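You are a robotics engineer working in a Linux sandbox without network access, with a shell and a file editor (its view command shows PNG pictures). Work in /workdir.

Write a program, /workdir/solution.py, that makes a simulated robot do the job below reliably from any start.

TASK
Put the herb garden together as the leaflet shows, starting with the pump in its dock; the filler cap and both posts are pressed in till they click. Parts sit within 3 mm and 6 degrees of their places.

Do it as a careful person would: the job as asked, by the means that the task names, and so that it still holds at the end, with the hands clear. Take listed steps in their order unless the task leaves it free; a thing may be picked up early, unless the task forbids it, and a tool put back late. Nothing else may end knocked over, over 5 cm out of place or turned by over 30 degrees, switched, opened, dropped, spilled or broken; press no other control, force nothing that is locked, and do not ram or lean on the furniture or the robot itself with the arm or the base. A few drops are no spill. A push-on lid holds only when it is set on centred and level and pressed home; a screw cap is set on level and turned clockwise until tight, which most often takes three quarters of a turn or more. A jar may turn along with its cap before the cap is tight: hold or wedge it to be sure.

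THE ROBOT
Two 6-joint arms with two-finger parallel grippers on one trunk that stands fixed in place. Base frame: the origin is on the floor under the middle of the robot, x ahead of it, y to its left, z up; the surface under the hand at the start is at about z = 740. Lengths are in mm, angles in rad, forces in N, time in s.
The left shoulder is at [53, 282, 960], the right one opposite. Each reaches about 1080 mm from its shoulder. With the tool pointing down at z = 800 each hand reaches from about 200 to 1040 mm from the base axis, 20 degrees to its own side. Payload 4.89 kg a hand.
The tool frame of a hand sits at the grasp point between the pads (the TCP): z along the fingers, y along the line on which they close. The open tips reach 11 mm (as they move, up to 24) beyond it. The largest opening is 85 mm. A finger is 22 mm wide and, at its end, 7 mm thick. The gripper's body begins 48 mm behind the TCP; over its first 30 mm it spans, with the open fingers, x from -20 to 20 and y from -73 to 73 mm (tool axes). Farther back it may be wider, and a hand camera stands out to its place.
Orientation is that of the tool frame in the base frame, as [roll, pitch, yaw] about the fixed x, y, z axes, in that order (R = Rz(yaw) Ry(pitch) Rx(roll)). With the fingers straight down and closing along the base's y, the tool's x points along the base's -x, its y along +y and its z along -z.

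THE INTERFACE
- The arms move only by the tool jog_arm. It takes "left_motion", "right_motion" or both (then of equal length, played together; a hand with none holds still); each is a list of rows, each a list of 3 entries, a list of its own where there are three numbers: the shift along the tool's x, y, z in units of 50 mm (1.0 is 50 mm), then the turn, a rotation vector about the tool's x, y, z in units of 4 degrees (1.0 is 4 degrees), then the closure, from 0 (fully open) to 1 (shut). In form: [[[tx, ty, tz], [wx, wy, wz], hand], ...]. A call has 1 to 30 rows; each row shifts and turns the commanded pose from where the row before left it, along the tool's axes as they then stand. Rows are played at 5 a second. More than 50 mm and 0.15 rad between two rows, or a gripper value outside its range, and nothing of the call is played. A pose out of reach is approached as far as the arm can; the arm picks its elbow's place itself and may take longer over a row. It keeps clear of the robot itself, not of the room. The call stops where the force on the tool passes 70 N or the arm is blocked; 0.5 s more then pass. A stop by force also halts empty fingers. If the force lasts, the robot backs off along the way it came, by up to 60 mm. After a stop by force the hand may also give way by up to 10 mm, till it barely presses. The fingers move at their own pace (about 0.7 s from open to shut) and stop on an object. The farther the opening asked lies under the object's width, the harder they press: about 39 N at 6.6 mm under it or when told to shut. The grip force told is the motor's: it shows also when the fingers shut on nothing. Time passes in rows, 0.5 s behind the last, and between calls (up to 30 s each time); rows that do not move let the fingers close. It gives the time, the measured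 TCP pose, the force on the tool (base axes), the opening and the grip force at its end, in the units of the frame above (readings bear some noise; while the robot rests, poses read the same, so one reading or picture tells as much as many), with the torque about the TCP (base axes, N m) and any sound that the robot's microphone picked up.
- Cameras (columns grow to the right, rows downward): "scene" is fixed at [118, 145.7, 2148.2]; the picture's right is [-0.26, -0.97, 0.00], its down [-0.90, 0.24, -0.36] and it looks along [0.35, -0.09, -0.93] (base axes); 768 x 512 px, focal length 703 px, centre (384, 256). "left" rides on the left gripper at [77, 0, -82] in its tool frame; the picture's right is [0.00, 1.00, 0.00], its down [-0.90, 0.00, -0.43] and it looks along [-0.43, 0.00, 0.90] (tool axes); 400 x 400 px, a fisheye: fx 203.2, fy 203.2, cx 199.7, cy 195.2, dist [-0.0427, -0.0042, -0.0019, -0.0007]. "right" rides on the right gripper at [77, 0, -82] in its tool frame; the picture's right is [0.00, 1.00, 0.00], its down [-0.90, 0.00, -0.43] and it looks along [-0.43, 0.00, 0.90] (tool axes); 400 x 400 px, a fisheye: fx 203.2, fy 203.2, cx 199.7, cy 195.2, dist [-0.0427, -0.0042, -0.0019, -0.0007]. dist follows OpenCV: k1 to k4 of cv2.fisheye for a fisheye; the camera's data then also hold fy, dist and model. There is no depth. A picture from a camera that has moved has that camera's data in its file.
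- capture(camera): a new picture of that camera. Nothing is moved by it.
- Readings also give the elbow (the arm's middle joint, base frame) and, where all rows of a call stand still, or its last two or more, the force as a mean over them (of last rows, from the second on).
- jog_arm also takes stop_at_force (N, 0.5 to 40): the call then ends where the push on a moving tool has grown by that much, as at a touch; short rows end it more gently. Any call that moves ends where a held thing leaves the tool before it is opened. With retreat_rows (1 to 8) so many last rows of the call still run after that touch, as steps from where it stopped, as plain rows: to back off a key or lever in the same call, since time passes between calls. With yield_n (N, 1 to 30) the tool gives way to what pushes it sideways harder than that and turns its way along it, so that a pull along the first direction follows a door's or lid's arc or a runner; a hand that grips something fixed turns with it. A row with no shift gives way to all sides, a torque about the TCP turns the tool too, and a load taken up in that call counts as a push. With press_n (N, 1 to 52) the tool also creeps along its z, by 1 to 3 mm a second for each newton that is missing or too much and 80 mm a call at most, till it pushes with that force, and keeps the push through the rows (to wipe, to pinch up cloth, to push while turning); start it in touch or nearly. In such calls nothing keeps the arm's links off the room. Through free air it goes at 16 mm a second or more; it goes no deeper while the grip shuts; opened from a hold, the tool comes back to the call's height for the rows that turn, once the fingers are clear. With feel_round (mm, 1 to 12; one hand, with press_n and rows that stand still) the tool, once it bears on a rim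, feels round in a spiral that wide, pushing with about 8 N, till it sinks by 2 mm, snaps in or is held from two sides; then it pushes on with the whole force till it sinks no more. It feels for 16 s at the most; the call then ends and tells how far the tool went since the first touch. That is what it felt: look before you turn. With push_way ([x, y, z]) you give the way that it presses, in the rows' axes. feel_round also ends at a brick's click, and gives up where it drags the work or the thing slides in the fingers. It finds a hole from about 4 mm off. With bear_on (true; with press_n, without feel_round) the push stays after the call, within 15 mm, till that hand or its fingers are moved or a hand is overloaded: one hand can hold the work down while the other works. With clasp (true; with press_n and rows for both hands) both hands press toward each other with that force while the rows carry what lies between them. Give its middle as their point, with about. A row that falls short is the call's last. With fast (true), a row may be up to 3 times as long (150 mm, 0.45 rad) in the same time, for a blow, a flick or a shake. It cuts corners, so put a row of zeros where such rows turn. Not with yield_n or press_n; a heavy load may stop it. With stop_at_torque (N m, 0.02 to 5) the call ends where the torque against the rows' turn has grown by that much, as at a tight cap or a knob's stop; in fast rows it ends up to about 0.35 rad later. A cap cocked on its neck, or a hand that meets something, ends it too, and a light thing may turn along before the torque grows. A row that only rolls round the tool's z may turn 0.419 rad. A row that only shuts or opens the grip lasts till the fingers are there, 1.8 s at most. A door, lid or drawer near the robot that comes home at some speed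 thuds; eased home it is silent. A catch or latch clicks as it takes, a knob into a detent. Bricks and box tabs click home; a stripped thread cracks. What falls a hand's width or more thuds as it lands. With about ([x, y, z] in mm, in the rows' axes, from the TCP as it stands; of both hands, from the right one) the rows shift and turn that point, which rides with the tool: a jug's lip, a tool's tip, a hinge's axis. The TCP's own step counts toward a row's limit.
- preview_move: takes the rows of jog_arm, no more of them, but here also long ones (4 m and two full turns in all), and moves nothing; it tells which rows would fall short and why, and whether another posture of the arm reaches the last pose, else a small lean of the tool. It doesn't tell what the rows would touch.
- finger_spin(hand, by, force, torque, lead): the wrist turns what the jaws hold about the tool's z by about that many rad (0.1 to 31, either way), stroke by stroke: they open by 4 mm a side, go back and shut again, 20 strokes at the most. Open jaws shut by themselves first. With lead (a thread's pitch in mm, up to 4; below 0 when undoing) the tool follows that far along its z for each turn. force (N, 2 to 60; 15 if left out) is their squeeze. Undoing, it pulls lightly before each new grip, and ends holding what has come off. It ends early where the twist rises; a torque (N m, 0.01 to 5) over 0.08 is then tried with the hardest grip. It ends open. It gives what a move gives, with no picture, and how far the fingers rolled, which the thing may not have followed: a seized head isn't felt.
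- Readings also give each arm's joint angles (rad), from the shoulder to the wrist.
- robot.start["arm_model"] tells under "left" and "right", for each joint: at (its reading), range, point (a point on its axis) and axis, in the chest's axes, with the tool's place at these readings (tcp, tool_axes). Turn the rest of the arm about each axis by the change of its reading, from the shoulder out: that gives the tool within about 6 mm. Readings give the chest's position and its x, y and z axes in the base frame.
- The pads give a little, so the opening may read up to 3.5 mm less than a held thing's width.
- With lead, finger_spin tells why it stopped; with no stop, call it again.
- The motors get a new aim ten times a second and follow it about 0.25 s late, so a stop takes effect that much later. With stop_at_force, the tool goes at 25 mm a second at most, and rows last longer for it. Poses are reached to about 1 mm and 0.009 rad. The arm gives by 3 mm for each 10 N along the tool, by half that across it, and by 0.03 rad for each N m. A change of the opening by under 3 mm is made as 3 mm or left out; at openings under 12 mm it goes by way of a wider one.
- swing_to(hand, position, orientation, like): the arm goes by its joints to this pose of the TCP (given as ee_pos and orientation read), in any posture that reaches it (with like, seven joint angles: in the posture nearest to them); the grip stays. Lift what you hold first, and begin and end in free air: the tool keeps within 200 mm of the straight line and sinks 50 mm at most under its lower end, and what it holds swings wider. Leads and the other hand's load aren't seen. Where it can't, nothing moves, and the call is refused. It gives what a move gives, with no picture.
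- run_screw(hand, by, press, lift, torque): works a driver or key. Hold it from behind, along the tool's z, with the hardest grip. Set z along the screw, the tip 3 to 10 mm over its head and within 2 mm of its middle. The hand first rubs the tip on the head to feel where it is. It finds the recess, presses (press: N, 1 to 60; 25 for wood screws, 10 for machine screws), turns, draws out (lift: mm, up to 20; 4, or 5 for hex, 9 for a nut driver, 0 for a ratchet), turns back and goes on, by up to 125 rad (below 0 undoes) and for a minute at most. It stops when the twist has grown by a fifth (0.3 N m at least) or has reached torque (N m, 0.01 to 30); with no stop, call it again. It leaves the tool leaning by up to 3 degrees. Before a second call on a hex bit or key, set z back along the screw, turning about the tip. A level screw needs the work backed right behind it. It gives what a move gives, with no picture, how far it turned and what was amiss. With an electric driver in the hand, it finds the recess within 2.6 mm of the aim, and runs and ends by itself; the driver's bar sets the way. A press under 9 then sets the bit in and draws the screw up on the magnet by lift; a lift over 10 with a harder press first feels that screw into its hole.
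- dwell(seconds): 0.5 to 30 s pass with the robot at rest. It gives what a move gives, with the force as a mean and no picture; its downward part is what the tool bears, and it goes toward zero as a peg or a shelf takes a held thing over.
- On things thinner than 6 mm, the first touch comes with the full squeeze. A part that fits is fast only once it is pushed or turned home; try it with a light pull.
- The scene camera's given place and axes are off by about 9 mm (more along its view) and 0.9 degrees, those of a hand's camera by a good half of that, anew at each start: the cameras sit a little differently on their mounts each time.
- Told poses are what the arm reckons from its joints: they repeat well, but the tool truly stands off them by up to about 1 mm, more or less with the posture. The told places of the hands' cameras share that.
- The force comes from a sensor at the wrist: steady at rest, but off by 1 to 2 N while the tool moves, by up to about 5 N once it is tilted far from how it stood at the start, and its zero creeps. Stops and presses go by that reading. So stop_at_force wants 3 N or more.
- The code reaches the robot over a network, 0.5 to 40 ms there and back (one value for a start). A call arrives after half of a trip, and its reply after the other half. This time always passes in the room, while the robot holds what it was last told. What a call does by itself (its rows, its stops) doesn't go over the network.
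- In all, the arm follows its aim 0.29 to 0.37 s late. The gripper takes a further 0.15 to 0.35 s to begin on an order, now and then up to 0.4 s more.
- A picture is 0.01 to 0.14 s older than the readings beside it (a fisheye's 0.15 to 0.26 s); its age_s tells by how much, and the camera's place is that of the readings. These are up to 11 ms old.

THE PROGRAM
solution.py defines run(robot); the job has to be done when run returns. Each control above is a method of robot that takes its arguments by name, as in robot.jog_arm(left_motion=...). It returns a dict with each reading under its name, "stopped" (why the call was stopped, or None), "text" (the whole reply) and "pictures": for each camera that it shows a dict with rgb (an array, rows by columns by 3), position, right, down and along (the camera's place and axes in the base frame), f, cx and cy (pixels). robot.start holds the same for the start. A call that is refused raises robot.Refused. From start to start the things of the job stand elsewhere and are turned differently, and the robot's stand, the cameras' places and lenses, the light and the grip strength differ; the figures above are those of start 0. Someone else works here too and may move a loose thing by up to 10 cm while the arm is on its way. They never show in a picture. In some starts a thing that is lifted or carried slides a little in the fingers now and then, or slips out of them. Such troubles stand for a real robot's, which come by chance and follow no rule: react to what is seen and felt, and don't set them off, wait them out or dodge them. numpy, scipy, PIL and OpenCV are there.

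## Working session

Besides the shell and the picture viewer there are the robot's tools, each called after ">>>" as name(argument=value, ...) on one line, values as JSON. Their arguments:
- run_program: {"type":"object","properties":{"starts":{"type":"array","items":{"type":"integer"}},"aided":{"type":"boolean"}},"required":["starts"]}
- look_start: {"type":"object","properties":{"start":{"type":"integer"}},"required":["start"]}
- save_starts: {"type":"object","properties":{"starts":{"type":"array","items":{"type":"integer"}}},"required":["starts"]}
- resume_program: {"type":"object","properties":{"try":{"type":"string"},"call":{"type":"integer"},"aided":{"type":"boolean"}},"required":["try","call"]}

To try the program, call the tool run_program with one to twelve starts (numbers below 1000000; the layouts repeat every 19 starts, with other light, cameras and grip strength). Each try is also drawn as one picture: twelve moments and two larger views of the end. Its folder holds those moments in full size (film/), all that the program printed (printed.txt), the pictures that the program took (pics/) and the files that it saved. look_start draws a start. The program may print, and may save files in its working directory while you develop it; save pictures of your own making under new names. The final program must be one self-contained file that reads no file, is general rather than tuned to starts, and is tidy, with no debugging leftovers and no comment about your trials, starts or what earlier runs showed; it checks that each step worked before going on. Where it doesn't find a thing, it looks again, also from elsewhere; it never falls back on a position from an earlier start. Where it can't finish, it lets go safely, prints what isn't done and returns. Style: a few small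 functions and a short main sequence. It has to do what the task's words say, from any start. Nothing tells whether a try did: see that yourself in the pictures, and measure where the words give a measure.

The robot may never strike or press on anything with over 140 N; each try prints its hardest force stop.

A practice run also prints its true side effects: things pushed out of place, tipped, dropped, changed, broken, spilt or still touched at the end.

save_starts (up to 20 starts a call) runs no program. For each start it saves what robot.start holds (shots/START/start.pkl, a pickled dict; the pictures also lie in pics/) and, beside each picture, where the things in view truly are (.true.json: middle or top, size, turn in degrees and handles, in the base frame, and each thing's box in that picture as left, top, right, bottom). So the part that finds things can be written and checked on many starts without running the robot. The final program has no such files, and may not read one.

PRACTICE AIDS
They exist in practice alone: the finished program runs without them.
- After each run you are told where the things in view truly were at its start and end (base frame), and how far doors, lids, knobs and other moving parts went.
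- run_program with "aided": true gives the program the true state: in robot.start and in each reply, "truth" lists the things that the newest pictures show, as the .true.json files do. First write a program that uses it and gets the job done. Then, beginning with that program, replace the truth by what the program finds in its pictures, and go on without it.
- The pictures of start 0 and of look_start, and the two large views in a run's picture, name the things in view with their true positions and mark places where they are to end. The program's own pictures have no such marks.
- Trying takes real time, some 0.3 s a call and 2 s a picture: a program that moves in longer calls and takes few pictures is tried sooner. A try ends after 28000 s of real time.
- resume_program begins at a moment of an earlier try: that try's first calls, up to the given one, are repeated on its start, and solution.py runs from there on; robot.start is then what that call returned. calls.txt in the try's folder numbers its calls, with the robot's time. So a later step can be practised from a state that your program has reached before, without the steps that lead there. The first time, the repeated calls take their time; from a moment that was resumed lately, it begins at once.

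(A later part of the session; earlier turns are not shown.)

```bash
cd /workdir && sed -n 420,900p solution.py
```

```text
class Grip:
    """Where a part can be held."""
    tips: float                 # the height of the finger tips on it or, between its ends, how far they stay from its axis
    width: float                # between the fingers
    yaws: tuple = (0,)          # besides the turns that leave the part as it was
    at: tuple = (0, 0)          # its x and y
    ends: bool = False          # whether it is held by its two ends
    doubt: float = 0            # the cost of its being less sure than others


@dataclass(eq=False)
class Kind:
    """A kind of part, described in a frame at the middle of its foot."""
    name: str
    shape: np.ndarray           # what the cameras look for
    bodies: list                # what the hands keep clear of: x, y, half length, half width, height, corner radius
    grip: Grip = None
    turns: np.ndarray = None    # the turns that leave the part as it was
    entry: float = 0            # how deep it goes into its seat
    play: float = 0             # a touch up to this far above the seat means that it went in
    push: float = 0             # the force, in N, with which it is pushed home
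    clicks: bool = False
    righting: list = ()         # other grips, for when it has fallen over or stands in a tight place
    rests: list = (UPRIGHT,)    # how it can be put down on the table, the best way first
    holders: list = ()          # where parts may stand in it
    holes: list = ()            # the places and radii at which parts may sink into it
    hollow: float = 0           # how far things may reach into it from below

    @property
    def round(self):
        return self.turns is ANY_TURN

    @property
    def grips(self):
        return [self.grip, *self.righting]

    @property
    def colour(self):
        return BLACK if self.shape[0, 9] == GREY else self.shape[0, 9]

    @property
    def height(self):
        return max(body[4] for body in self.bodies)

    @property
    def size(self):
        return abs(self.shape[:, :2]).max()

    @property
    def large(self):
        return bool(self.size > 100)


@dataclass(eq=False)
class Step:
    """A step of the leaflet: a part goes into its seat on the base."""
    kind: Kind
    base: Kind
    place: np.ndarray   # of the mate, in the base's frame
    mate: np.ndarray    # the shape that takes the part
    height: float       # of the seated part's foot in the mate's frame
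    looks: Kind = None  # the part as it shows in its seat

    def __post_init__(self):
        self.looks = self.looks or self.kind


@dataclass(eq=False)
class Thing:
    kind: Kind
    pose: np.ndarray
    step: Step = None           # the step that it has done
    lost: np.ndarray = None     # while its pose is not known: where to look for it
    examined: bool = False      # whether it has just been seen closely from all sides
    stuck: int = 0              # how often there was no way to take it
    tried: list = field(default_factory=list)  # the tool poses in which it was to be taken

    @property
    def fallen(self):
        return bool(self.pose[2, 2] < 0.7)

    @property
    def astray(self):
        """Whether it does not simply stand on the table or a tray."""
        return bool(self.pose[2, 2] < 0.99 or self.pose[2, 3] > TRAY + 5)

    @property
    def shape(self):
        """What shows of it."""
        return (self.step.looks if self.step else self.kind).shape

    @property
    def points(self):
        return carry(self.pose, self.shape[:, :3])

    def opening(self, grip):
        """The opening of fingers that are clear of it."""
        return 10 + max(grip.width, 2 * self.kind.size * (self.fallen and self.kind.round))


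def round_body(radius, height, x=0, y=0):
    return x, y, radius, radius, height, radius


def walls(length, width, height, x=0, y=0):
    return [body for side in (-1, 1) for body in ((x, y + side * (width / 2 - 1.5), length / 2, 1.5, height, 0),
                                                  (x + side * (length / 2 - 1.5), y, 1.5, width / 2, height, 0))]


def tray(places, radius, height):
    bodies = [(0, 0, 170, 140, 4, 0), *walls(340, 280, 11)] + [round_body(radius, height, *place) for place in places]
    return Kind('tray', block(BLUE, 340, 280, 0, 11), bodies, holders=[frame(*place, TRAY - TABLE) for place in places])


def bore(radius, top):
    return turned(GREEN, (top - 2.5, radius), (top, radius), hole=True)


CELLS = [(x, 22) for x in (-84, -28, 28, 84)]
SOCKETS = [(-134, 22), (134, 22)]
FLOAT_HOLE, FILLER_HOLE, DOCK = (-100, -36), (100, -36), (127, 13)
HOLES = [(cell, 19.3) for cell in CELLS] + [(FLOAT_HOLE, 7.1), (FILLER_HOLE, 12.8)]
PLATE = block(GREEN, 309.6, 132, 9.5, 12)
DOCK_RIM = np.vstack([block(BLUE, 47, 36.3, 7, 16), block(BLUE, 42.5, 32, 7, 16, hole=True)])
NOZZLE = turned(BLUE, (38, 5), (50, 5))
COLLAR = (36.5, 22.7), (37.5, 22.7), (45.2, 18.5)
MOUTH = turned(BLACK, (47.3, 15.5), (47.4, 15.5), screen=(47.2, 1000))
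BASKET_TOP = np.vstack([turned(BLACK, *COLLAR), MOUTH])
TUBE = turned(PALE, *((z, 8) for z in np.linspace(0, 152, 7)), screen=(162, 5))
TANK_RIM = frame(z=67) @ np.diag([153, 64, 1, 1])
TANK_FLOOR = np.c_[np.transpose(combinations(np.linspace(-145, 95, 25), np.linspace(-58, 58, 12))), [7] * 300]
PINS = np.vstack([turned(DARK, (164, 4), (178, 4), at=(x, 0)) for x, _ in SOCKETS])
FACES_OF_BAR = np.vstack([block(DARK, 200, 14, 15.9, 16, screen=(8, 1000), density=3),
                          block(BLUE, 205, 6, 0, 0.1, hole=True, screen=(8, 1000), density=3)]
                         + [turned(WHITE, (z, 5.4), (z + 1, 5.4), at=(x, 0), hole=True, screen=(8, 1000))
                            for x, _ in SOCKETS for z in (0, 15)])

ROOM = Kind('table and freezer', None, [(0, 0, 600, 600, TABLE, 0), (855, 190, 300, 410, 1640, 0)])
LEAFLET = Kind('leaflet', block(WHITE, 421, 2, 0, 300, at=(0, 1)), [(0, 50, 213, 51, 305, 0)])
PARKED = Kind('resting arm', None, [(0, 0, 110, 110, 450, 110)])
TRAYS = {'left': tray([(x, 107) for x in (10, 75, 135)], 12, 32), 'right': tray([(x, 0) for x in (-120, -40, 40, 120)], 15, 12)}
TANK = Kind('tank', np.vstack([block(WHITE, 310, 131.4, 0, 67), block(DARK, 36, 47, 7, 16, at=DOCK)]),
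            [(0, 0, 155, 66, 7, 0), *walls(37, 48, 16, *DOCK), *walls(310, 132, 67)])
PUMP = Kind('pump', np.vstack([block(GREY, 38.6, 28.6, 0.7, 37.3, density=2.5), NOZZLE]),
            [(0, 0, 20, 15, 38, 0), round_body(5, 50)], Grip(26, 40, [90]), HALF_TURN, entry=10, play=5.5,
            righting=[Grip(14, 40, [90]), Grip(26, 40, [90]), Grip(14, 30), Grip(26, 30),
                      Grip(39.2, 10, range(0, 180, 15), doubt=50), Grip(7.5, 38, range(0, 180, 10), ends=True, doubt=15)],
            rests=[UPRIGHT, LYING, LYING @ frame(yaw=90)])
DECK = Kind('deck', np.vstack([PLATE] + [turned(GREEN, (9.5, r), (12, r), at=at, hole=True) for at, r in HOLES]),
            [(0, 0, 155, 66, 12, 0), (0, -26, 30, 6, 32, 0)] + [round_body(12.5, 30, *at) for at in SOCKETS],
            Grip(16, 12, (0, 180), at=(0, -26)), np.array([0]), entry=9, play=4, holes=HOLES[:4])
BASKET = Kind('basket', np.vstack([turned(BLACK, *COLLAR, core=(30, 17.5)), MOUTH,
                                   turned(BLACK, (0, 13), (33, 17.5), screen=(37, 22.7), core=(37, 19.5))]),
              [round_body(21, 37), round_body(19, 47.5)], Grip(39, 38), ANY_TURN,
              entry=35, play=15, holes=[((0, 0), 15.5)], righting=[Grip(39, 38), Grip(-8, 47.5, ends=True)], rests=ANY_WAY)
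PELLET = Kind('pellet', turned(BROWN, (0, 9), (18, 11.3), (37, 13.5), (53.3, 13.3)), [round_body(13.5, 54)],
              Grip(44, 27), ANY_TURN, entry=45, play=20, righting=[Grip(24, 27), Grip(-5, 54, ends=True)], rests=ANY_WAY)
DOME = Kind('dome', turned(PALE, (0, 22.7), (25.6, 22.7), (30.2, 19.3), (35, 9)), [round_body(23, 35)],
            Grip(10, 45), ANY_TURN, entry=20, play=12, push=5, hollow=26,
            righting=[Grip(10, 45), Grip(-8, 35, ends=True)], rests=ANY_WAY)
CAP = Kind('filler cap', np.vstack([turned(BLUE, (7, 17), (9.5, 17), screen=(25, 9)), turned(BLUE, (9.5, 9), (25, 9))]),
           [round_body(17, 9.5), round_body(9, 25)], Grip(13, 18), ANY_TURN,
           entry=7, play=5, push=35, clicks=True, righting=[Grip(11, 18), Grip(-5, 25, ends=True)], rests=ANY_WAY)
FLOAT = Kind('float stick', np.vstack([turned(WHITE, (0, 6.5), (44, 6.5), screen=(48, 11.5)),
                                       turned(WHITE, (46, 11), (50, 11), screen=(75, 8))]
                                      + 3 * [turned(RED, (50, 7), (81, 7), screen=(48, 11))]),
             [round_body(11, 50), round_body(7, 81)], Grip(60, 14), ANY_TURN,
             entry=46, play=20, righting=[Grip(55, 14), Grip(62, 14), Grip(18, 13), Grip(0, 13)], rests=[LYING])
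POST = Kind('post', np.vstack([TUBE[TUBE[:, 2] > 0], turned(DARK, (152, 4.5), (166, 4.5), screen=(150, 8))]),
            [round_body(8, 166)], Grip(125, 16), ANY_TURN,
            entry=18, play=12, push=35, clicks=True, righting=[Grip(tips, 16) for tips in (20, 45, 70, 95, 120)], rests=[LYING])
BAR = Kind('light bar', np.vstack([block(WHITE, 304, 40, 0, 16, density=4), FACES_OF_BAR]),
           [(0, 0, 152, 20, 16, 0)], Grip(4, 40), HALF_TURN, entry=14, play=8,
           righting=[Grip(5, 16, range(-30, 31, 15), (x, 0), ends=True) for x in (0, -35, 35)], rests=[UPRIGHT, LEANING])

LOOSE_PARTS = {'left': {PUMP: 1, CAP: 1, FLOAT: 1, POST: 2, BAR: 1}, 'right': {BASKET: 4, PELLET: 4, DOME: 4}}

DOCKED_PUMP = replace(PUMP, shape=np.vstack([block(GREY, 39, 29, 9, 37.3), NOZZLE]))

STEPS = [Step(PUMP, TANK, frame(*DOCK, 0, 90), DOCK_RIM, 7, DOCKED_PUMP), Step(DECK, TANK, frame(), TANK.shape, 60)]
STEPS += [Step(BASKET, DECK, frame(*cell), bore(19.3, 12), -23, replace(BASKET, shape=BASKET_TOP)) for cell in CELLS]
STEPS += [Step(PELLET, DECK, frame(*cell, -23), BASKET_TOP, 3, replace(PELLET, shape=turned(WARM, (45, 13.3), (51, 13.8))))
          for cell in CELLS]
STEPS += [Step(DOME, DECK, frame(*cell, -23), turned(BLACK, *COLLAR), 38.3) for cell in CELLS]
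STEPS += [Step(CAP, DECK, frame(*FILLER_HOLE), bore(12.8, 12), 5), Step(FLOAT, DECK, frame(*FLOAT_HOLE), bore(7.1, 12), -33.5)]
STEPS += [Step(POST, DECK, frame(*socket), bore(8.35, 29.4), 12) for socket in SOCKETS[::-1]]
STEPS += [Step(BAR, DECK, frame(0, 22), PINS, 164)]

# ---------------------------------------------------------------- planning

BLOCKED = 1000  # the cost from which a pose can't be taken


def outside(a, b):
    """The distance from a corner region, given the distances beyond its two sides; inside it is negative."""
    return np.sqrt(np.maximum(a, 0) ** 2 + np.maximum(b, 0) ** 2) + np.minimum(np.maximum(a, b), 0)


def beside(points, body):
    """How far the points, seen from above, lie outside the body."""
    x, y, length, width, _, corner = body
    return outside(abs(points[..., 0] - x) - (length - corner), abs(points[..., 1] - y) - (width - corner)) - corner


def clearances(things, centres, radii=0):
    """For each set of balls, the least distance to each of the things."""
    result, flat = [], centres.reshape(-1, 3).T.astype(np.float32)
    for thing in things:
        into = inv(thing.pose).astype(np.float32)
        local = (into[:3, :3] @ flat + into[:3, 3:]).T
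        distances = [outside(beside(local, body), abs(local[:, 2] - body[4] / 2) - body[4] / 2) for body in thing.kind.bodies]
        result.append((np.min(distances, 0).reshape(centres.shape[:-1]) - radii).min(-1))
    return np.stack(result, -1)


def risk(hand, poses, opening, things, comfort=4, load=np.zeros((0, 3)), travel=162):
    """How tight these tool poses are, in room, in reach and in the wrist's travel."""
    arm, spare, _, twist = hand.posture(poses)
    balls = np.vstack([gripper(opening), (83, 0, -95, 30), np.c_[load, np.zeros(len(load))]])
    centres = np.concatenate([carry(poses, balls[:, :3]), arm], 1)
    other = Thing(PARKED, frame(*hand.rest[:3, 3] * (1, -1, 1) - 20 * UP))
    room = clearances([*things, other], centres, np.r_[balls[:, 3], 45, 45, [58] * 8])
    cost = 20 * np.exp(-room.clip(0) / comfort).sum(1) + 20 * np.exp(-spare.clip(0) / 20) + (twist / 110) ** 2
    excess = np.max([1 - room.min(1), 4 - spare, abs(twist) - travel], 0)
    return cost + (excess > 0) * BLOCKED * (1 + excess / 10)


def lean(tools):
    return angle(tools[..., :3, 2], -UP)


def overhead(poses, kind):
    """The poses straight above these from which a hand travels with such a part."""
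    return raised(poses, np.maximum(kind.entry + 30, 880 - poses[..., 2, 3]))


def withdrawn(poses, by):
    """The poses that far up along the way that leads out from between the fingers."""
    way = by * unit(UP - poses[..., 2:3, 1] * poses[..., :3, 1])
    return frame(*way.T) @ poses


def work_risk(hand, poses, thing, opening, things):
    """The risk of gripping or releasing the thing at these tool poses and of rising from there."""
    above = risk(hand, overhead(poses, thing.kind), opening, things)
    if thing.fallen:
        above = np.maximum(above, risk(hand, withdrawn(poses, 45), opening, things))
    return risk(hand, poses, opening, things + [thing]) + above + lean(poses) / 5


@cache
def grasps(kind, grip):
    """Tool poses in the part's frame that have this grip on it; those of a row differ by one of the part's turns."""
    if grip.ends:
        yaw, roll = combinations(grip.yaws, (90, -90))
        poses = frame(*grip.at, grip.width / 2, yaw, 0, roll) @ frame(z=grip.tips + 11)
    else:
        righting = grip is not kind.grip
        yaw, pitch = combinations(grip.yaws, range(-170, 181, 10) if righting else range(-60, 61, 10))
        cos, sin = np.cos(np.radians(pitch)), np.sin(np.radians(pitch))
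        corner = 11 * (abs(cos) + abs(sin))
        outward = righting * np.sign(sin.round(2)) * (corner + 2.5 - min(kind.grip.width, 32) / 2).clip(0)
        height = np.where(cos > -0.1, grip.tips + corner, 0.68 * kind.height - corner)
        poses = frame(*grip.at, height, yaw) @ frame(outward, pitch=pitch)
    return frame(yaw=kind.turns) @ (poses @ DOWN @ frame(z=11 - tip(grip.width)))[:, None]


def release(hand, kind, grip, hold, goal, others):
    """The best tool pose in which a part, held like this, is at the goal."""
    tools, placed = goal @ frame(yaw=kind.turns) @ inv(hold), Thing(kind, goal)
    return tools[work_risk(hand, tools, placed, placed.opening(grip), others).argmin()]


class Site:
    """A part at some pose, with the cost of each grasp of each hand there."""

    def __init__(self, hands, thing, grips, others):
        self.kind, self.pose, self.costs = thing.kind, thing.pose, {}
        for grip in grips:
            tools, usual = thing.pose @ grasps(thing.kind, grip), grip is thing.kind.grip
            steep = (lean(tools) < 70) & (not (usual and thing.fallen))
            repeats = sum(10 * np.exp(-2 * norm(tools[..., :3, :3] - tool[:3, :3], axis=(2, 3))) for tool in thing.tried)
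            for hand in hands:
                costs = np.full(steep.shape, 100. * BLOCKED)
                if steep.any():
                    costs[steep] = work_risk(hand, tools[steep], thing, thing.opening(grip), others)
                self.costs[hand, grip] = costs + repeats + grip.doubt + 5 * (not usual)
        self.least = min(costs.min() for costs in self.costs.values())


@dataclass
class Way:
    """How a thing is taken, and where it goes."""
    cost: float = BLOCKED
    hand: Hand = None
    grip: Grip = None
    grasp: np.ndarray = None  # the tool's pose in the thing's frame
    goal: np.ndarray = None


def plan(start, end):
    """The best way from one site to another; it has no hand where there is none."""
    best = Way()
    for (hand, grip), costs in start.costs.items():
        crossing = 12 * (hand.out * start.pose[1, 3] < hand.out * end.pose[1, 3] - 50)
        totals = costs + end.costs[hand, grip].min(1, keepdims=True) + crossing
        if totals.min() < best.cost:
            best = Way(totals.min(), hand, grip, grasps(start.kind, grip).reshape(-1, 4, 4)[totals.argmin()], end.pose)
    return best


def journey(hands, thing, goal, spots, grips, others):
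    """The first way of the easiest journey to the goal, which may lead by spots from the given groups."""
    start, end = (Site(hands, part, grips, others) for part in (thing, Thing(thing.kind, goal)))
    best, onward = plan(start, end), {end: 0}
    for number, group in enumerate(spots):
        if best.cost <= max(start.least, 90 if number else 50):
            break
        for spot in group:
            site = Site(hands, Thing(thing.kind, spot), grips, others)
            settles = np.isclose(spot[2, 2], LEANING[2, 2])
            onward[site] = 60 if settles else min(np.hypot(plan(site, later).cost, cost) for later, cost in onward.items())
            way = plan(start, site)
            best = min(best, replace(way, cost=np.hypot(way.cost, onward[site]) + 10), key=lambda way: way.cost)
    return best


def tightness(hands, thing, others):
    """The cost of the easiest grasp of any kind."""
    return Site(hands, thing, thing.kind.grips, others).least


def nudges(thing, others):
    """Ways to shift the thing with the finger tips, from on top or from behind: its new pose, their way, and their doubt."""
    def beyond(way, by):
        ray = middle(thing.kind, thing.pose) + way * np.arange(200)[:, None]
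        return ray[np.argmax(clearances([thing], ray[:, None])[:, 0] > 0)] + by * way

    points = carry(raised(thing.pose, 4), thing.shape[:, :3])
    guides = [other.pose[:3, 0] for other in others if other.kind.name in ('tank', 'tray') and clearances([other], points) < 20]
    axes = unit(np.array([thing.pose[:3, 2 if thing.fallen else 0] + (1e-3, 0, 0), *guides]) * (1, 1, 0))
    for way in carry(frame(yaw=range(0, 360, 90)), axes).reshape(-1, 3):
        top, behind = beyond(UP, -6), beyond(-way, 14) - 4 * UP
        for length in (30, 60, 100, 150):
            room = clearances(others, points + np.linspace(0, way * length, 12)[:, None])
            if (room >= room[0].clip(None, 1) - 1).all():
                pose, askew = frame(*way * length) @ thing.pose, abs(np.sin(np.radians(2 * angle(way, axes[0]))))
                yield pose, np.linspace(top, top + way * length, 3), length / 5 + 100 * thing.kind.round
                yield pose, np.linspace(behind, behind + way * (length + 7), 3), length / 5 + 40 * askew


def viewpoint(hand, spot, distance, side, like, things):
    """A tool pose, turned much like the given one, whose camera sees the spot from about that far and from that side."""
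    heading, slant = numbers(like @ DOWN)[3:5]
    yaw, pitch, aside, farther = combinations(range(-180, 180, 30), range(-40, 21, 10), (5, 15, 25, 35), (0, 20, 45, 80, 130))
    poses = frame(yaw=heading + yaw, pitch=pitch) @ DOWN
    cameras = poses @ hand.mount @ frame(roll=aside)
    poses[:, :3, 3] = spot - cameras[:, :3, 2] * (distance + farther[:, None]) - cameras[:, :3, 3]
    costs = 0.5 * angle(cameras[:, :3, 2], -side) + 0.1 * farther + 0.04 * abs(yaw) + 0.1 * abs(pitch - slant)
    for count in (150, len(poses)):
        best = np.argsort(costs)[:count]
        totals = costs[best] + risk(hand, poses[best], 85, things, 10)
        if totals.min() < costs[best].max():
            break
    if totals.min() >= BLOCKED:
        raise Trouble(f'the {hand.side} camera has no free view')
    return poses[best[totals.argmin()]]


def detour(pose, size):
    """A random pose about that much nearer to the robot and, as often as not, upright."""
    x, y, z, yaw, pitch, roll = numbers(pose @ DOWN)
    back, aside, turn = RANDOM.normal(size=3) * size
    tilt = RANDOM.random() < 0.5 or not size
    return frame(x - abs(back), y + 0.7 * aside, z, yaw + turn / 8, pitch * tilt, roll * tilt) @ DOWN


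def route(hand, target, things):
    """Two poses through which the hand and its load get to the target over whatever is in the way."""
    load = np.zeros((0, 3))
    if hand.held:
        points = hand.held.kind.shape[::8, :3]
        load = carry(hand.hold, np.vstack([points, points * (1, 1, 0)]))
    level, least, best = max(hand.aim[2, 3], target[2, 3]), np.inf, None
    trials = [(0, extra) for extra in (0, 25, 50, 75, 110, 150)] + [(size, RANDOM.uniform(0, 180)) for size in range(20, 300)]
    for size, extra in trials:
        if least < max(0.03 * extra, size / 2):
            break
        stops = [raised(detour(end, size), level + extra - end[2, 3]) for end in (hand.aim, target)]
        path = np.array([hand.aim] + hand.path(stops + [target], 15))
        risks = risk(hand, path, max(hand.width, hand.opening), things, 10, load, 178)
        cost = (risks.mean() + risks[3:-3].max(initial=0)) / 2 + 0.03 * (size + extra)
        if cost < least and risks.max() < max(BLOCKED, risks[0] + 50):
            least, best = cost, stops
    if best is None:
        raise Trouble(f'the {hand.side} hand has no free way')
    return best


def touch(hands, points, things):
    """The cost, hand and tool poses with which shut finger tips rest on each of the points in turn."""
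    yaw, pitch = combinations(range(0, 360, 15), range(-60, 61, 15))
    tools = frame(yaw=yaw, pitch=pitch) @ DOWN
    tools = tools @ frame(11 * np.clip(10 * tools[:, 2, 0], -1, 1), 0, -tip(0))
    poses = frame(*np.transpose(points))[:, None] @ tools
    stops = [*poses, raised(poses[0], 40)]
    costs = np.array([sum(risk(hand, stop, 0, things) for stop in stops) + lean(tools) / 5 for hand in hands])
    which, best = np.unravel_index(costs.argmin(), costs.shape)
    return costs.min(), hands[which], poses[:, best]

# ---------------------------------------------------------------- searching

SEEN, SURE = 0.42, 0.6  # the matches from which a part counts as seen, and as seen beyond doubt


def slack(kind, shift, height=0, tilt=0):
    """How far each of a pose's numbers may be off for such a part."""
    yaw = 0 if kind.round else max(shift / 2, tilt)
    return np.array([shift, shift, height, yaw, tilt, tilt])


def score(shape, pose, views):
    return match(shape, pose[None], views)[0]


def verify(thing, views):
    """Takes the thing for lost unless it shows at its place."""
    pose = fit(thing.shape, thing.pose, views, slack(thing.kind, 2))
    if gap(pose, thing.pose) > 4 or max(score(thing.shape, pose, [view]) for view in views) < SEEN:
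        thing.step, thing.lost = None, thing.pose


def middle(kind, pose):
    return (pose @ frame(z=kind.height / 2))[:3, 3]


def offset(kind, pose, goal):
    """How far the part is from the goal, at its farthest point."""
    points = kind.shape[:, :3] * ((0, 0, 1) if kind.round else 1)
    return norm(carry(goal @ frame(yaw=kind.turns), points) - carry(pose, points), axis=-1).max(-1).min()


def over_hole(points, thing):
    local = carry(inv(thing.pose), points)
    return np.any([norm(local[..., :2] - at, axis=-1) < radius for at, radius in thing.kind.holes], 0)


def apart(kind, pose, things, share=0.15):
    """Whether a part at this pose would stay out of the things, with that share of its thickness."""
    core = carry(pose, UP * np.linspace([0.3 * kind.height], [0.7 * kind.height], 5).clip(kind.hollow))
    things = [thing for thing in things if not (thing.step and over_hole(core, thing).any())]
    return not things or clearances(things, core).min() > share * min(kind.size, kind.height / 2)


def search(kind, views, around, span, count=1, things=(), holders=()):
    """Up to count poses, within the span (x, y) of the given one or in the holders, at which such a part stands level."""
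    step = 12 if kind.large else 5
    turn = np.degrees(step / kind.size)
    turns = [0] if kind.round else np.arange(-(30 // turn), 30 // turn + 1) * turn
    x, y, yaw = combinations(*(np.arange(-half, half + 1, step) for half in span), turns)
    seeds = peaks(kind.shape, frame(x, y) @ around @ frame(yaw=yaw), views, 0.7 * step + 1, 2 * count + 3, kind.size + 10)
    poses = [climb(kind.shape, pose, views, slack(kind, step / 2)) for pose in [*seeds, *holders]]
    poses = [fit(kind.shape, pose, views, slack(kind, 3, 0 if kind.large else 3)) for pose in poses]
    poses.sort(key=lambda pose: -score(kind.shape, pose, views) - 0.15 * any(gap(pose, at) < 6 for at in holders))
    found = []
    for pose in poses:
        if score(kind.shape, pose, views) > SEEN and apart(kind, pose, [*things, *found], 0.4):
            found.append(Thing(kind, pose))
    return found[:count]


def ground(points, things):
    """The height of the table, a large part or a seated one under each of the points."""
    corner = points.reshape(-1, 3).min(0)
    x, y, _ = np.moveaxis(((points - corner) / 3).round().astype(int), -1, 0)
    grid = corner + 3 * np.stack(np.indices((x.max() + 1, y.max() + 1, 1)), -1)[:, :, 0]
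    heights = np.full(grid.shape[:2], float(TABLE))
    for thing in [thing for thing in things if thing.pose[2, 2] > 0.98 and (thing.step or not thing.kind.round)]:
        local, solid = carry(inv(thing.pose), grid), ~over_hole(grid, thing)
        for body in thing.kind.bodies:
            under = solid & (beside(local, body) < 0)
```

>>> run_program(starts=[710,711,712,713,714,715,716,717,718])

```text
start 710: the program ran to its end; ended at 1129 s after 421 calls; force stops 0; side effects: none; picture: runs/028_start710/film.png
truly, at the start (base frame, mm): water pump middle [612.0, 311.0, 769.0], turned 9.0 degrees; grow deck middle [766.0, 160.0, 760.0], turned 9.0 degrees; grow basket middle [608.0, -319.0, 768.0], turned 114.0 degrees; peat pellet middle [632.0, -390.0, 771.0], turned 40.0 degrees; sprout dome middle [640.0, -529.0, 761.0], turned -90.0 degrees; grow basket middle [714.0, -347.0, 768.0], turned -138.0 degrees; peat pellet middle [750.0, -440.0, 771.0], turned -159.0 degrees; sprout dome middle [720.0, -529.0, 761.0], turned -90.0 degrees; grow basket middle [800.0, -375.0, 768.0], turned -73.0 degrees; peat pellet middle [835.0, -476.0, 771.0], turned 107.0 degrees; sprout dome middle [800.0, -529.0, 761.0], turned -90.0 degrees; grow basket middle [895.0, -348.0, 768.0], turned -15.0 degrees; peat pellet middle [889.0, -471.0, 771.0], turned 27.0 degrees; sprout dome middle [880.0, -529.0, 761.0], turned -90.0 degrees; float stick middle [777.0, 329.0, 784.0], turned -77.0 degrees; light bar middle [748.0, 278.0, 752.0], turned 9.0 degrees
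truly, at the end (base frame, mm): grow deck middle [796.0, -113.0, 816.0], turned -90.0 degrees; grow basket middle [818.0, -29.0, 801.0], turned 164.0 degrees; peat pellet middle [818.0, -30.0, 807.0], turned 99.0 degrees; sprout dome middle [819.0, -29.0, 833.0], turned -13.0 degrees; grow basket middle [818.0, -86.0, 801.0], turned -67.0 degrees; peat pellet middle [818.0, -86.0, 807.0], turned -98.0 degrees; sprout dome middle [818.0, -86.0, 833.0], turned 8.0 degrees; grow basket middle [818.0, -142.0, 801.0], turned -132.0 degrees; peat pellet middle [819.0, -142.0, 807.0], turned 157.0 degrees; sprout dome middle [817.0, -142.0, 833.0], turned 86.0 degrees; grow basket middle [818.0, -198.0, 801.0], turned 46.0 degrees; peat pellet middle [819.0, -199.0, 807.0], turned 107.0 degrees; sprout dome middle [818.0, -198.0, 833.0], turned 45.0 degrees; float stick middle [760.0, -13.0, 808.0], turned -117.0 degrees; light bar middle [817.0, -113.0, 971.0], turned -90.0 degrees; filler cap middle [760.0, -213.0, 819.0], turned -51.0 degrees
Looking again, as the light bar does not sit right.

start 711: the program ran to its end; ended at 1229 s after 458 calls; force stops 0; side effects: none; picture: runs/028_start711/film.png
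truly, at the start (base frame, mm): water pump middle [680.0, 424.0, 769.0], turned 0.0 degrees; grow deck middle [810.0, 252.0, 760.0], turned 0.0 degrees; grow basket middle [697.0, -234.0, 768.0], turned 114.0 degrees; peat pellet middle [625.0, -275.0, 767.0], turned -102.0 degrees; sprout dome middle [688.0, -402.0, 761.0], turned 99.0 degrees; grow basket middle [780.0, -220.0, 768.0], turned 165.0 degrees; peat pellet middle [784.0, -361.0, 771.0], turned -139.0 degrees; sprout dome middle [778.0, -448.0, 761.0], turned -6.0 degrees; grow basket middle [850.0, -253.0, 768.0], turned -90.0 degrees; peat pellet middle [885.0, -311.0, 771.0], turned 18.0 degrees; sprout dome middle [853.0, -414.0, 761.0], turned -18.0 degrees; grow basket middle [930.0, -253.0, 768.0], turned -90.0 degrees; peat pellet middle [939.0, -303.0, 771.0], turned 103.0 degrees; sprout dome middle [944.0, -417.0, 761.0], turned 116.0 degrees; float stick middle [820.0, 424.0, 784.0], turned -90.0 degrees; light bar middle [810.0, 371.0, 752.0], turned 0.0 degrees
truly, at the end (base frame, mm): grow deck middle [845.0, -13.0, 816.0], turned -90.0 degrees; grow basket middle [867.0, 72.0, 801.0], turned 147.0 degrees; peat pellet middle [867.0, 72.0, 807.0], turned -54.0 degrees; sprout dome middle [867.0, 71.0, 833.0], turned 176.0 degrees; grow basket middle [866.0, 14.0, 801.0], turned 176.0 degrees; peat pellet middle [866.0, 14.0, 807.0], turned -78.0 degrees; sprout dome middle [866.0, 14.0, 833.0], turned 103.0 degrees; grow basket middle [867.0, -41.0, 801.0], turned -30.0 degrees; peat pellet middle [866.0, -42.0, 807.0], turned 67.0 degrees; sprout dome middle [866.0, -41.0, 833.0], turned 115.0 degrees; grow basket middle [867.0, -98.0, 801.0], turned 11.0 degrees; peat pellet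 middle [867.0, -97.0, 807.0], turned 166.0 degrees; sprout dome middle [867.0, -99.0, 833.0], turned -168.0 degrees; float stick middle [809.0, 86.0, 808.0], turned -100.0 degrees; light bar middle [868.0, -14.0, 971.0], turned -90.0 degrees; filler cap middle [809.0, -114.0, 819.0], turned -170.0 degrees
Looking again, as the fingers did not get the dome.

start 712: the program ran to its end; ended at 1594 s after 562 calls; force stops 0; side effects: none; picture: runs/028_start712/film.png
truly, at the start (base frame, mm): water pump middle [612.0, 373.0, 769.0], turned 3.0 degrees; grow deck middle [750.0, 208.0, 760.0], turned 3.0 degrees; grow basket middle [631.0, -343.0, 768.0], turned -98.0 degrees; peat pellet middle [659.0, -429.0, 771.0], turned -80.0 degrees; sprout dome middle [640.0, -479.0, 761.0], turned -90.0 degrees; grow basket middle [720.0, -303.0, 768.0], turned -90.0 degrees; peat pellet middle [720.0, -363.0, 771.0], turned 107.0 degrees; sprout dome middle [717.0, -451.0, 761.0], turned 95.0 degrees; grow basket middle [815.0, -300.0, 768.0], turned 109.0 degrees; peat pellet middle [797.0, -423.0, 771.0], turned -4.0 degrees; sprout dome middle [800.0, -479.0, 761.0], turned -90.0 degrees; grow basket middle [900.0, -323.0, 768.0], turned 175.0 degrees; peat pellet middle [880.0, -391.0, 771.0], turned -90.0 degrees; sprout dome middle [866.0, -506.0, 761.0], turned -108.0 degrees; float stick middle [746.0, 401.0, 784.0], turned -165.0 degrees; light bar middle [744.0, 327.0, 752.0], turned 3.0 degrees
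truly, at the end (base frame, mm): grow deck middle [795.0, -64.0, 816.0], turned -90.0 degrees; grow basket middle [818.0, 19.0, 801.0], turned -36.0 degrees; peat pellet middle [817.0, 19.0, 807.0], turned 3.0 degrees; sprout dome middle [818.0, 19.0, 833.0], turned -9.0 degrees; grow basket middle [817.0, -36.0, 801.0], turned 20.0 degrees; peat pellet middle [818.0, -36.0, 807.0], turned 167.0 degrees; sprout dome middle [817.0, -36.0, 833.0], turned -172.0 degrees; grow basket middle [817.0, -92.0, 801.0], turned 48.0 degrees; peat pellet middle [817.0, -92.0, 807.0], turned 95.0 degrees; sprout dome middle [817.0, -93.0, 833.0], turned -94.0 degrees; grow basket middle [818.0, -149.0, 801.0], turned -144.0 degrees; peat pellet middle [818.0, -149.0, 807.0], turned -16.0 degrees; sprout dome middle [817.0, -149.0, 833.0], turned 35.0 degrees; float stick middle [760.0, 36.0, 808.0], turned 172.0 degrees; light bar middle [818.0, -65.0, 971.0], turned -90.0 degrees; filler cap middle [759.0, -164.0, 819.0], turned -178.0 degrees
Looking again, as the pump slipped out of the fingers.
Looking again, as the pump slipped out of the fingers.
Looking again, as the deck slipped out of the fingers.

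start 713: the program ran to its end; ended at 1802 s after 601 calls; force stops 0; side effects: none; picture: runs/028_start713/film.png
truly, at the start (base frame, mm): water pump middle [672.0, 419.0, 769.0], turned 4.0 degrees; grow deck middle [815.0, 258.0, 760.0], turned 4.0 degrees; grow basket middle [727.0, -289.0, 768.0], turned 93.0 degrees; peat pellet middle [731.0, -342.0, 771.0], turned 63.0 degrees; sprout dome middle [688.0, -422.0, 761.0], turned 147.0 degrees; grow basket middle [794.0, -229.0, 768.0], turned -111.0 degrees; peat pellet middle [797.0, -322.0, 771.0], turned -122.0 degrees; sprout dome middle [789.0, -434.0, 761.0], turned -89.0 degrees; grow basket middle [866.0, -257.0, 768.0], turned -89.0 degrees; peat pellet middle [844.0, -463.0, 771.0], turned 102.0 degrees; sprout dome middle [874.0, -401.0, 761.0], turned 23.0 degrees; grow basket middle [946.0, -255.0, 768.0], turned -89.0 degrees; peat pellet middle [946.0, -311.0, 771.0], turned -94.0 degrees; sprout dome middle [949.0, -431.0, 761.0], turned -89.0 degrees; float stick middle [831.0, 448.0, 784.0], turned 47.0 degrees; light bar middle [806.0, 376.0, 752.0], turned 4.0 degrees
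truly, at the end (base frame, mm): grow deck middle [846.0, -13.0, 816.0], turned -90.0 degrees; grow basket middle [867.0, 71.0, 801.0], turned -168.0 degrees; peat pellet middle [866.0, 71.0, 807.0], turned 113.0 degrees; sprout dome middle [867.0, 71.0, 833.0], turned -158.0 degrees; grow basket middle [868.0, 14.0, 801.0], turned -91.0 degrees; peat pellet middle [867.0, 14.0, 807.0], turned -74.0 degrees; sprout dome middle [868.0, 15.0, 833.0], turned 18.0 degrees; grow basket middle [867.0, -41.0, 801.0], turned -39.0 degrees; peat pellet middle [867.0, -41.0, 807.0], turned -117.0 degrees; sprout dome middle [867.0, -41.0, 833.0], turned 136.0 degrees; grow basket middle [867.0, -97.0, 801.0], turned -80.0 degrees; peat pellet middle [867.0, -98.0, 807.0], turned -44.0 degrees; sprout dome middle [867.0, -97.0, 833.0], turned 29.0 degrees; float stick middle [809.0, 87.0, 808.0], turned 46.0 degrees; light bar middle [868.0, -14.0, 971.0], turned -90.0 degrees; filler cap middle [809.0, -113.0, 819.0], turned -176.0 degrees
Looking again, as the pump slipped out of the fingers.
Looking again, as the pump slipped out of the fingers.
Looking again, as the pump slipped out of the fingers.

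start 714: the program ran to its end; ended at 1311 s after 479 calls; force stops 0; side effects: none; picture: runs/028_start714/film.png
truly, at the start (base frame, mm): water pump middle [575.0, 507.0, 769.0], turned -3.0 degrees; grow deck middle [695.0, 328.0, 760.0], turned -3.0 degrees; grow basket middle [605.0, -241.0, 768.0], turned -161.0 degrees; peat pellet middle [563.0, -319.0, 771.0], turned 122.0 degrees; sprout dome middle [597.0, -390.0, 761.0], turned -86.0 degrees; grow basket middle [678.0, -184.0, 768.0], turned -54.0 degrees; peat pellet middle [750.0, -267.0, 771.0], turned -43.0 degrees; sprout dome middle [676.0, -384.0, 761.0], turned -86.0 degrees; grow basket middle [744.0, -203.0, 768.0], turned -86.0 degrees; peat pellet middle [718.0, -322.0, 771.0], turned -103.0 degrees; sprout dome middle [756.0, -379.0, 761.0], turned -86.0 degrees; grow basket middle [823.0, -197.0, 768.0], turned -86.0 degrees; peat pellet middle [682.0, -269.0, 771.0], turned 10.0 degrees; sprout dome middle [836.0, -373.0, 761.0], turned -86.0 degrees; float stick middle [691.0, 499.0, 784.0], turned -112.0 degrees; light bar middle [702.0, 447.0, 752.0], turned -3.0 degrees
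truly, at the end (base frame, mm): grow deck middle [745.0, 37.0, 816.0], turned -90.0 degrees; grow basket middle [768.0, 120.0, 801.0], turned -131.0 degrees; peat pellet middle [767.0, 119.0, 807.0], turned -177.0 degrees; sprout dome middle [767.0, 120.0, 833.0], turned -16.0 degrees; grow basket middle [766.0, 65.0, 801.0], turned -13.0 degrees; peat pellet middle [768.0, -49.0, 807.0], turned 16.0 degrees; sprout dome middle [766.0, 65.0, 833.0], turned 28.0 degrees; grow basket middle [767.0, 8.0, 801.0], turned -86.0 degrees; peat pellet middle [766.0, 7.0, 807.0], turned -23.0 degrees; sprout dome middle [767.0, 8.0, 833.0], turned 72.0 degrees; grow basket middle [767.0, -48.0, 801.0], turned -26.0 degrees; peat pellet middle [765.0, 65.0, 807.0], turned 69.0 degrees; sprout dome middle [767.0, -48.0, 833.0], turned 39.0 degrees; float stick middle [709.0, 137.0, 808.0], turned -142.0 degrees; light bar middle [767.0, 36.0, 971.0], turned -90.0 degrees; filler cap middle [708.0, -63.0, 819.0], turned -82.0 degrees
Looking again, as the deck does not go into its seat.

start 715: the program ran to its end; ended at 1162 s after 432 calls; force stops 0; side effects: none; picture: runs/028_start715/film.png
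truly, at the start (base frame, mm): water pump middle [680.0, 348.0, 769.0], turned -6.0 degrees; grow deck middle [792.0, 163.0, 760.0], turned -6.0 degrees; grow basket middle [644.0, -344.0, 768.0], turned -28.0 degrees; peat pellet middle [709.0, -477.0, 771.0], turned 88.0 degrees; sprout dome middle [704.0, -549.0, 761.0], turned -82.0 degrees; grow basket middle [766.0, -335.0, 768.0], turned -176.0 degrees; peat pellet middle [772.0, -482.0, 771.0], turned -107.0 degrees; sprout dome middle [794.0, -547.0, 761.0], turned 7.0 degrees; grow basket middle [854.0, -344.0, 768.0], turned -82.0 degrees; peat pellet middle [786.0, -429.0, 771.0], turned 163.0 degrees; sprout dome middle [874.0, -546.0, 761.0], turned 165.0 degrees; grow basket middle [917.0, -341.0, 768.0], turned -82.0 degrees; peat pellet middle [929.0, -428.0, 771.0], turned -82.0 degrees; sprout dome middle [941.0, -516.0, 761.0], turned -82.0 degrees; float stick middle [819.0, 333.0, 784.0], turned -96.0 degrees; light bar middle [804.0, 282.0, 752.0], turned -6.0 degrees
truly, at the end (base frame, mm): grow deck middle [845.0, -113.0, 816.0], turned -90.0 degrees; grow basket middle [867.0, -30.0, 801.0], turned 24.0 degrees; peat pellet middle [867.0, -30.0, 807.0], turned 151.0 degrees; sprout dome middle [866.0, -30.0, 833.0], turned -4.0 degrees; grow basket middle [867.0, -86.0, 801.0], turned -135.0 degrees; peat pellet middle [867.0, -86.0, 807.0], turned 12.0 degrees; sprout dome middle [867.0, -86.0, 833.0], turned 110.0 degrees; grow basket middle [867.0, -142.0, 801.0], turned -31.0 degrees; peat pellet middle [867.0, -142.0, 807.0], turned -137.0 degrees; sprout dome middle [867.0, -142.0, 833.0], turned -65.0 degrees; grow basket middle [868.0, -198.0, 801.0], turned -21.0 degrees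; peat pellet middle [868.0, -198.0, 807.0], turned -19.0 degrees; sprout dome middle [868.0, -197.0, 833.0], turned 27.0 degrees; float stick middle [808.0, -13.0, 808.0], turned -120.0 degrees; light bar middle [868.0, -112.0, 971.0], turned -90.0 degrees; filler cap middle [809.0, -213.0, 819.0], turned 165.0 degrees

start 716: the program ran to its end; ended at 1027 s after 399 calls; force stops 0; side effects: none; picture: runs/028_start716/film.png
truly, at the start (base frame, mm): water pump middle [572.0, 399.0, 769.0], turned -2.0 degrees; grow deck middle [697.0, 223.0, 760.0], turned -2.0 degrees; grow basket middle [570.0, -307.0, 768.0], turned 80.0 degrees; peat pellet middle [622.0, -418.0, 771.0], turned 104.0 degrees; sprout dome middle [566.0, -498.0, 761.0], turned 145.0 degrees; grow basket middle [670.0, -308.0, 768.0], turned -91.0 degrees; peat pellet middle [719.0, -392.0, 771.0], turned -132.0 degrees; sprout dome middle [675.0, -503.0, 761.0], turned 130.0 degrees; grow basket middle [743.0, -337.0, 768.0], turned -172.0 degrees; peat pellet middle [843.0, -435.0, 771.0], turned 18.0 degrees; sprout dome middle [753.0, -467.0, 761.0], turned 146.0 degrees; grow basket middle [816.0, -297.0, 768.0], turned -67.0 degrees; peat pellet middle [809.0, -380.0, 771.0], turned 12.0 degrees; sprout dome middle [826.0, -488.0, 761.0], turned -91.0 degrees; float stick middle [712.0, 395.0, 784.0], turned -92.0 degrees; light bar middle [701.0, 342.0, 752.0], turned -2.0 degrees
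truly, at the end (base frame, mm): grow deck middle [746.0, -64.0, 816.0], turned -90.0 degrees; grow basket middle [768.0, 20.0, 801.0], turned 120.0 degrees; peat pellet middle [768.0, 20.0, 807.0], turned 164.0 degrees; sprout dome middle [768.0, 20.0, 833.0], turned -102.0 degrees; grow basket middle [768.0, -36.0, 801.0], turned -31.0 degrees; peat pellet middle [769.0, -35.0, 807.0], turned -62.0 degrees; sprout dome middle [768.0, -35.0, 833.0], turned -105.0 degrees; grow basket middle [767.0, -92.0, 801.0], turned -152.0 degrees; peat pellet middle [769.0, -148.0, 807.0], turned 108.0 degrees; sprout dome middle [767.0, -92.0, 833.0], turned -44.0 degrees; grow basket middle [769.0, -148.0, 801.0], turned -8.0 degrees; peat pellet middle [767.0, -91.0, 807.0], turned 84.0 degrees; sprout dome middle [769.0, -148.0, 833.0], turned 29.0 degrees; float stick middle [711.0, 36.0, 808.0], turned -109.0 degrees; light bar middle [768.0, -64.0, 971.0], turned -90.0 degrees; filler cap middle [710.0, -164.0, 819.0], turned -162.0 degrees

start 717: the program ran to its end; ended at 1121 s after 433 calls; force stops 0; side effects: none; picture: runs/028_start717/film.png
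truly, at the start (base frame, mm): water pump middle [582.0, 330.0, 769.0], turned 2.0 degrees; grow deck middle [718.0, 163.0, 760.0], turned 2.0 degrees; grow basket middle [612.0, -395.0, 768.0], turned 49.0 degrees; peat pellet middle [595.0, -504.0, 771.0], turned -89.0 degrees; sprout dome middle [592.0, -575.0, 761.0], turned -2.0 degrees; grow basket middle [676.0, -379.0, 768.0], turned -90.0 degrees; peat pellet middle [676.0, -467.0, 771.0], turned -90.0 degrees; sprout dome middle [673.0, -539.0, 761.0], turned 45.0 degrees; grow basket middle [773.0, -364.0, 768.0], turned 12.0 degrees; peat pellet middle [738.0, -449.0, 771.0], turned -128.0 degrees; sprout dome middle [756.0, -556.0, 761.0], turned -90.0 degrees; grow basket middle [836.0, -380.0, 768.0], turned -90.0 degrees; peat pellet middle [839.0, -494.0, 771.0], turned 9.0 degrees; sprout dome middle [845.0, -575.0, 761.0], turned -74.0 degrees; float stick middle [734.0, 352.0, 784.0], turned 17.0 degrees; light bar middle [714.0, 282.0, 752.0], turned 2.0 degrees
truly, at the end (base frame, mm): grow deck middle [745.0, -113.0, 816.0], turned -90.0 degrees; grow basket middle [766.0, -29.0, 801.0], turned 99.0 degrees; peat pellet middle [768.0, -29.0, 807.0], turned 21.0 degrees; sprout dome middle [766.0, -29.0, 833.0], turned 42.0 degrees; grow basket middle [767.0, -85.0, 801.0], turned -19.0 degrees; peat pellet middle [767.0, -85.0, 807.0], turned -18.0 degrees; sprout dome middle [767.0, -85.0, 833.0], turned 147.0 degrees; grow basket middle [768.0, -141.0, 801.0], turned -37.0 degrees; peat pellet middle [768.0, -141.0, 807.0], turned -58.0 degrees; sprout dome middle [767.0, -141.0, 833.0], turned 161.0 degrees; grow basket middle [768.0, -197.0, 801.0], turned -19.0 degrees; peat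 pellet middle [768.0, -196.0, 807.0], turned -30.0 degrees; sprout dome middle [768.0, -197.0, 833.0], turned 62.0 degrees; float stick middle [709.0, -14.0, 808.0], turned 7.0 degrees; light bar middle [767.0, -114.0, 971.0], turned -90.0 degrees; filler cap middle [709.0, -214.0, 819.0], turned 173.0 degrees
Looking again, as the fingers did not get the dome.

start 718: the program ran to its end; ended at 3231 s after 992 calls; force stops 0; side effects: garden dome2 on the floor; picture: runs/028_start718/film.png
truly, at the start (base frame, mm): water pump middle [618.0, 440.0, 769.0], turned 1.0 degrees; grow deck middle [750.0, 270.0, 760.0], turned 1.0 degrees; grow basket middle [658.0, -265.0, 768.0], turned 104.0 degrees; peat pellet middle [836.0, -497.0, 767.0], turned -7.0 degrees; sprout dome middle [644.0, -428.0, 761.0], turned -90.0 degrees; grow basket middle [729.0, -234.0, 768.0], turned 47.0 degrees; peat pellet middle [748.0, -312.0, 771.0], turned 155.0 degrees; sprout dome middle [724.0, -429.0, 761.0], turned -90.0 degrees; grow basket middle [809.0, -276.0, 768.0], turned -47.0 degrees; peat pellet middle [805.0, -341.0, 771.0], turned -90.0 degrees; sprout dome middle [804.0, -429.0, 761.0], turned -90.0 degrees; grow basket middle [887.0, -231.0, 768.0], turned 100.0 degrees; peat pellet middle [885.0, -342.0, 771.0], turned -90.0 degrees; sprout dome middle [884.0, -430.0, 761.0], turned -90.0 degrees; float stick middle [737.0, 442.0, 784.0], turned -119.0 degrees; light bar middle [748.0, 389.0, 752.0], turned 1.0 degrees
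truly, at the end (base frame, mm): grow deck middle [796.0, -14.0, 816.0], turned -90.0 degrees; grow basket middle [817.0, 71.0, 801.0], turned 144.0 degrees; peat pellet middle [818.0, -43.0, 807.0], turned 124.0 degrees; sprout dome middle [817.0, 71.0, 833.0], turned -22.0 degrees; grow basket middle [817.0, 15.0, 801.0], turned 88.0 degrees; peat pellet middle [816.0, 71.0, 807.0], turned -154.0 degrees; sprout dome middle [817.0, 15.0, 833.0], turned 0.0 degrees; grow basket middle [818.0, -43.0, 801.0], turned -37.0 degrees; peat pellet middle [817.0, 15.0, 807.0], turned -53.0 degrees; grow basket middle [818.0, -97.0, 801.0], turned -180.0 degrees; peat pellet middle [818.0, -98.0, 807.0], turned -29.0 degrees; sprout dome middle [818.0, -43.0, 833.0], turned -70.0 degrees; float stick middle [737.0, 442.0, 784.0], turned -119.0 degrees; light bar middle [748.0, 389.0, 752.0], turned 1.0 degrees; filler cap middle [690.0, 441.0, 756.0], turned -89.0 degrees; light post middle [823.0, 442.0, 828.0], turned -89.0 degrees
Looking again, as the dome slipped out of the fingers.
Looking again, as the fingers did not get the dome.
Looking again, as the dome was not found.
Looking again, as the dome is not where it was.
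Looking again, as no hand could bring the dome to its seat.
Looking again, as no hand could bring the dome to its seat.
Looking again, as no hand could bring the dome to its seat.
Looking again, as no hand could bring the dome to its seat.
Looking again, as no hand could bring the dome to its seat.
Looking again, as no hand could bring the dome to its seat.
Looking again, as no hand could bring the dome to its seat.
Looking again, as no hand could bring the dome to its seat.
Looking again, as the right camera has no free view.
Not done: the dome is not in its place.
Not done: the filler cap is not in its place.
Not done: the float stick is not in its place.
Not done: the post is not in its place.
Not done: the post is not in its place.
Not done: the light bar is not in its place.
```

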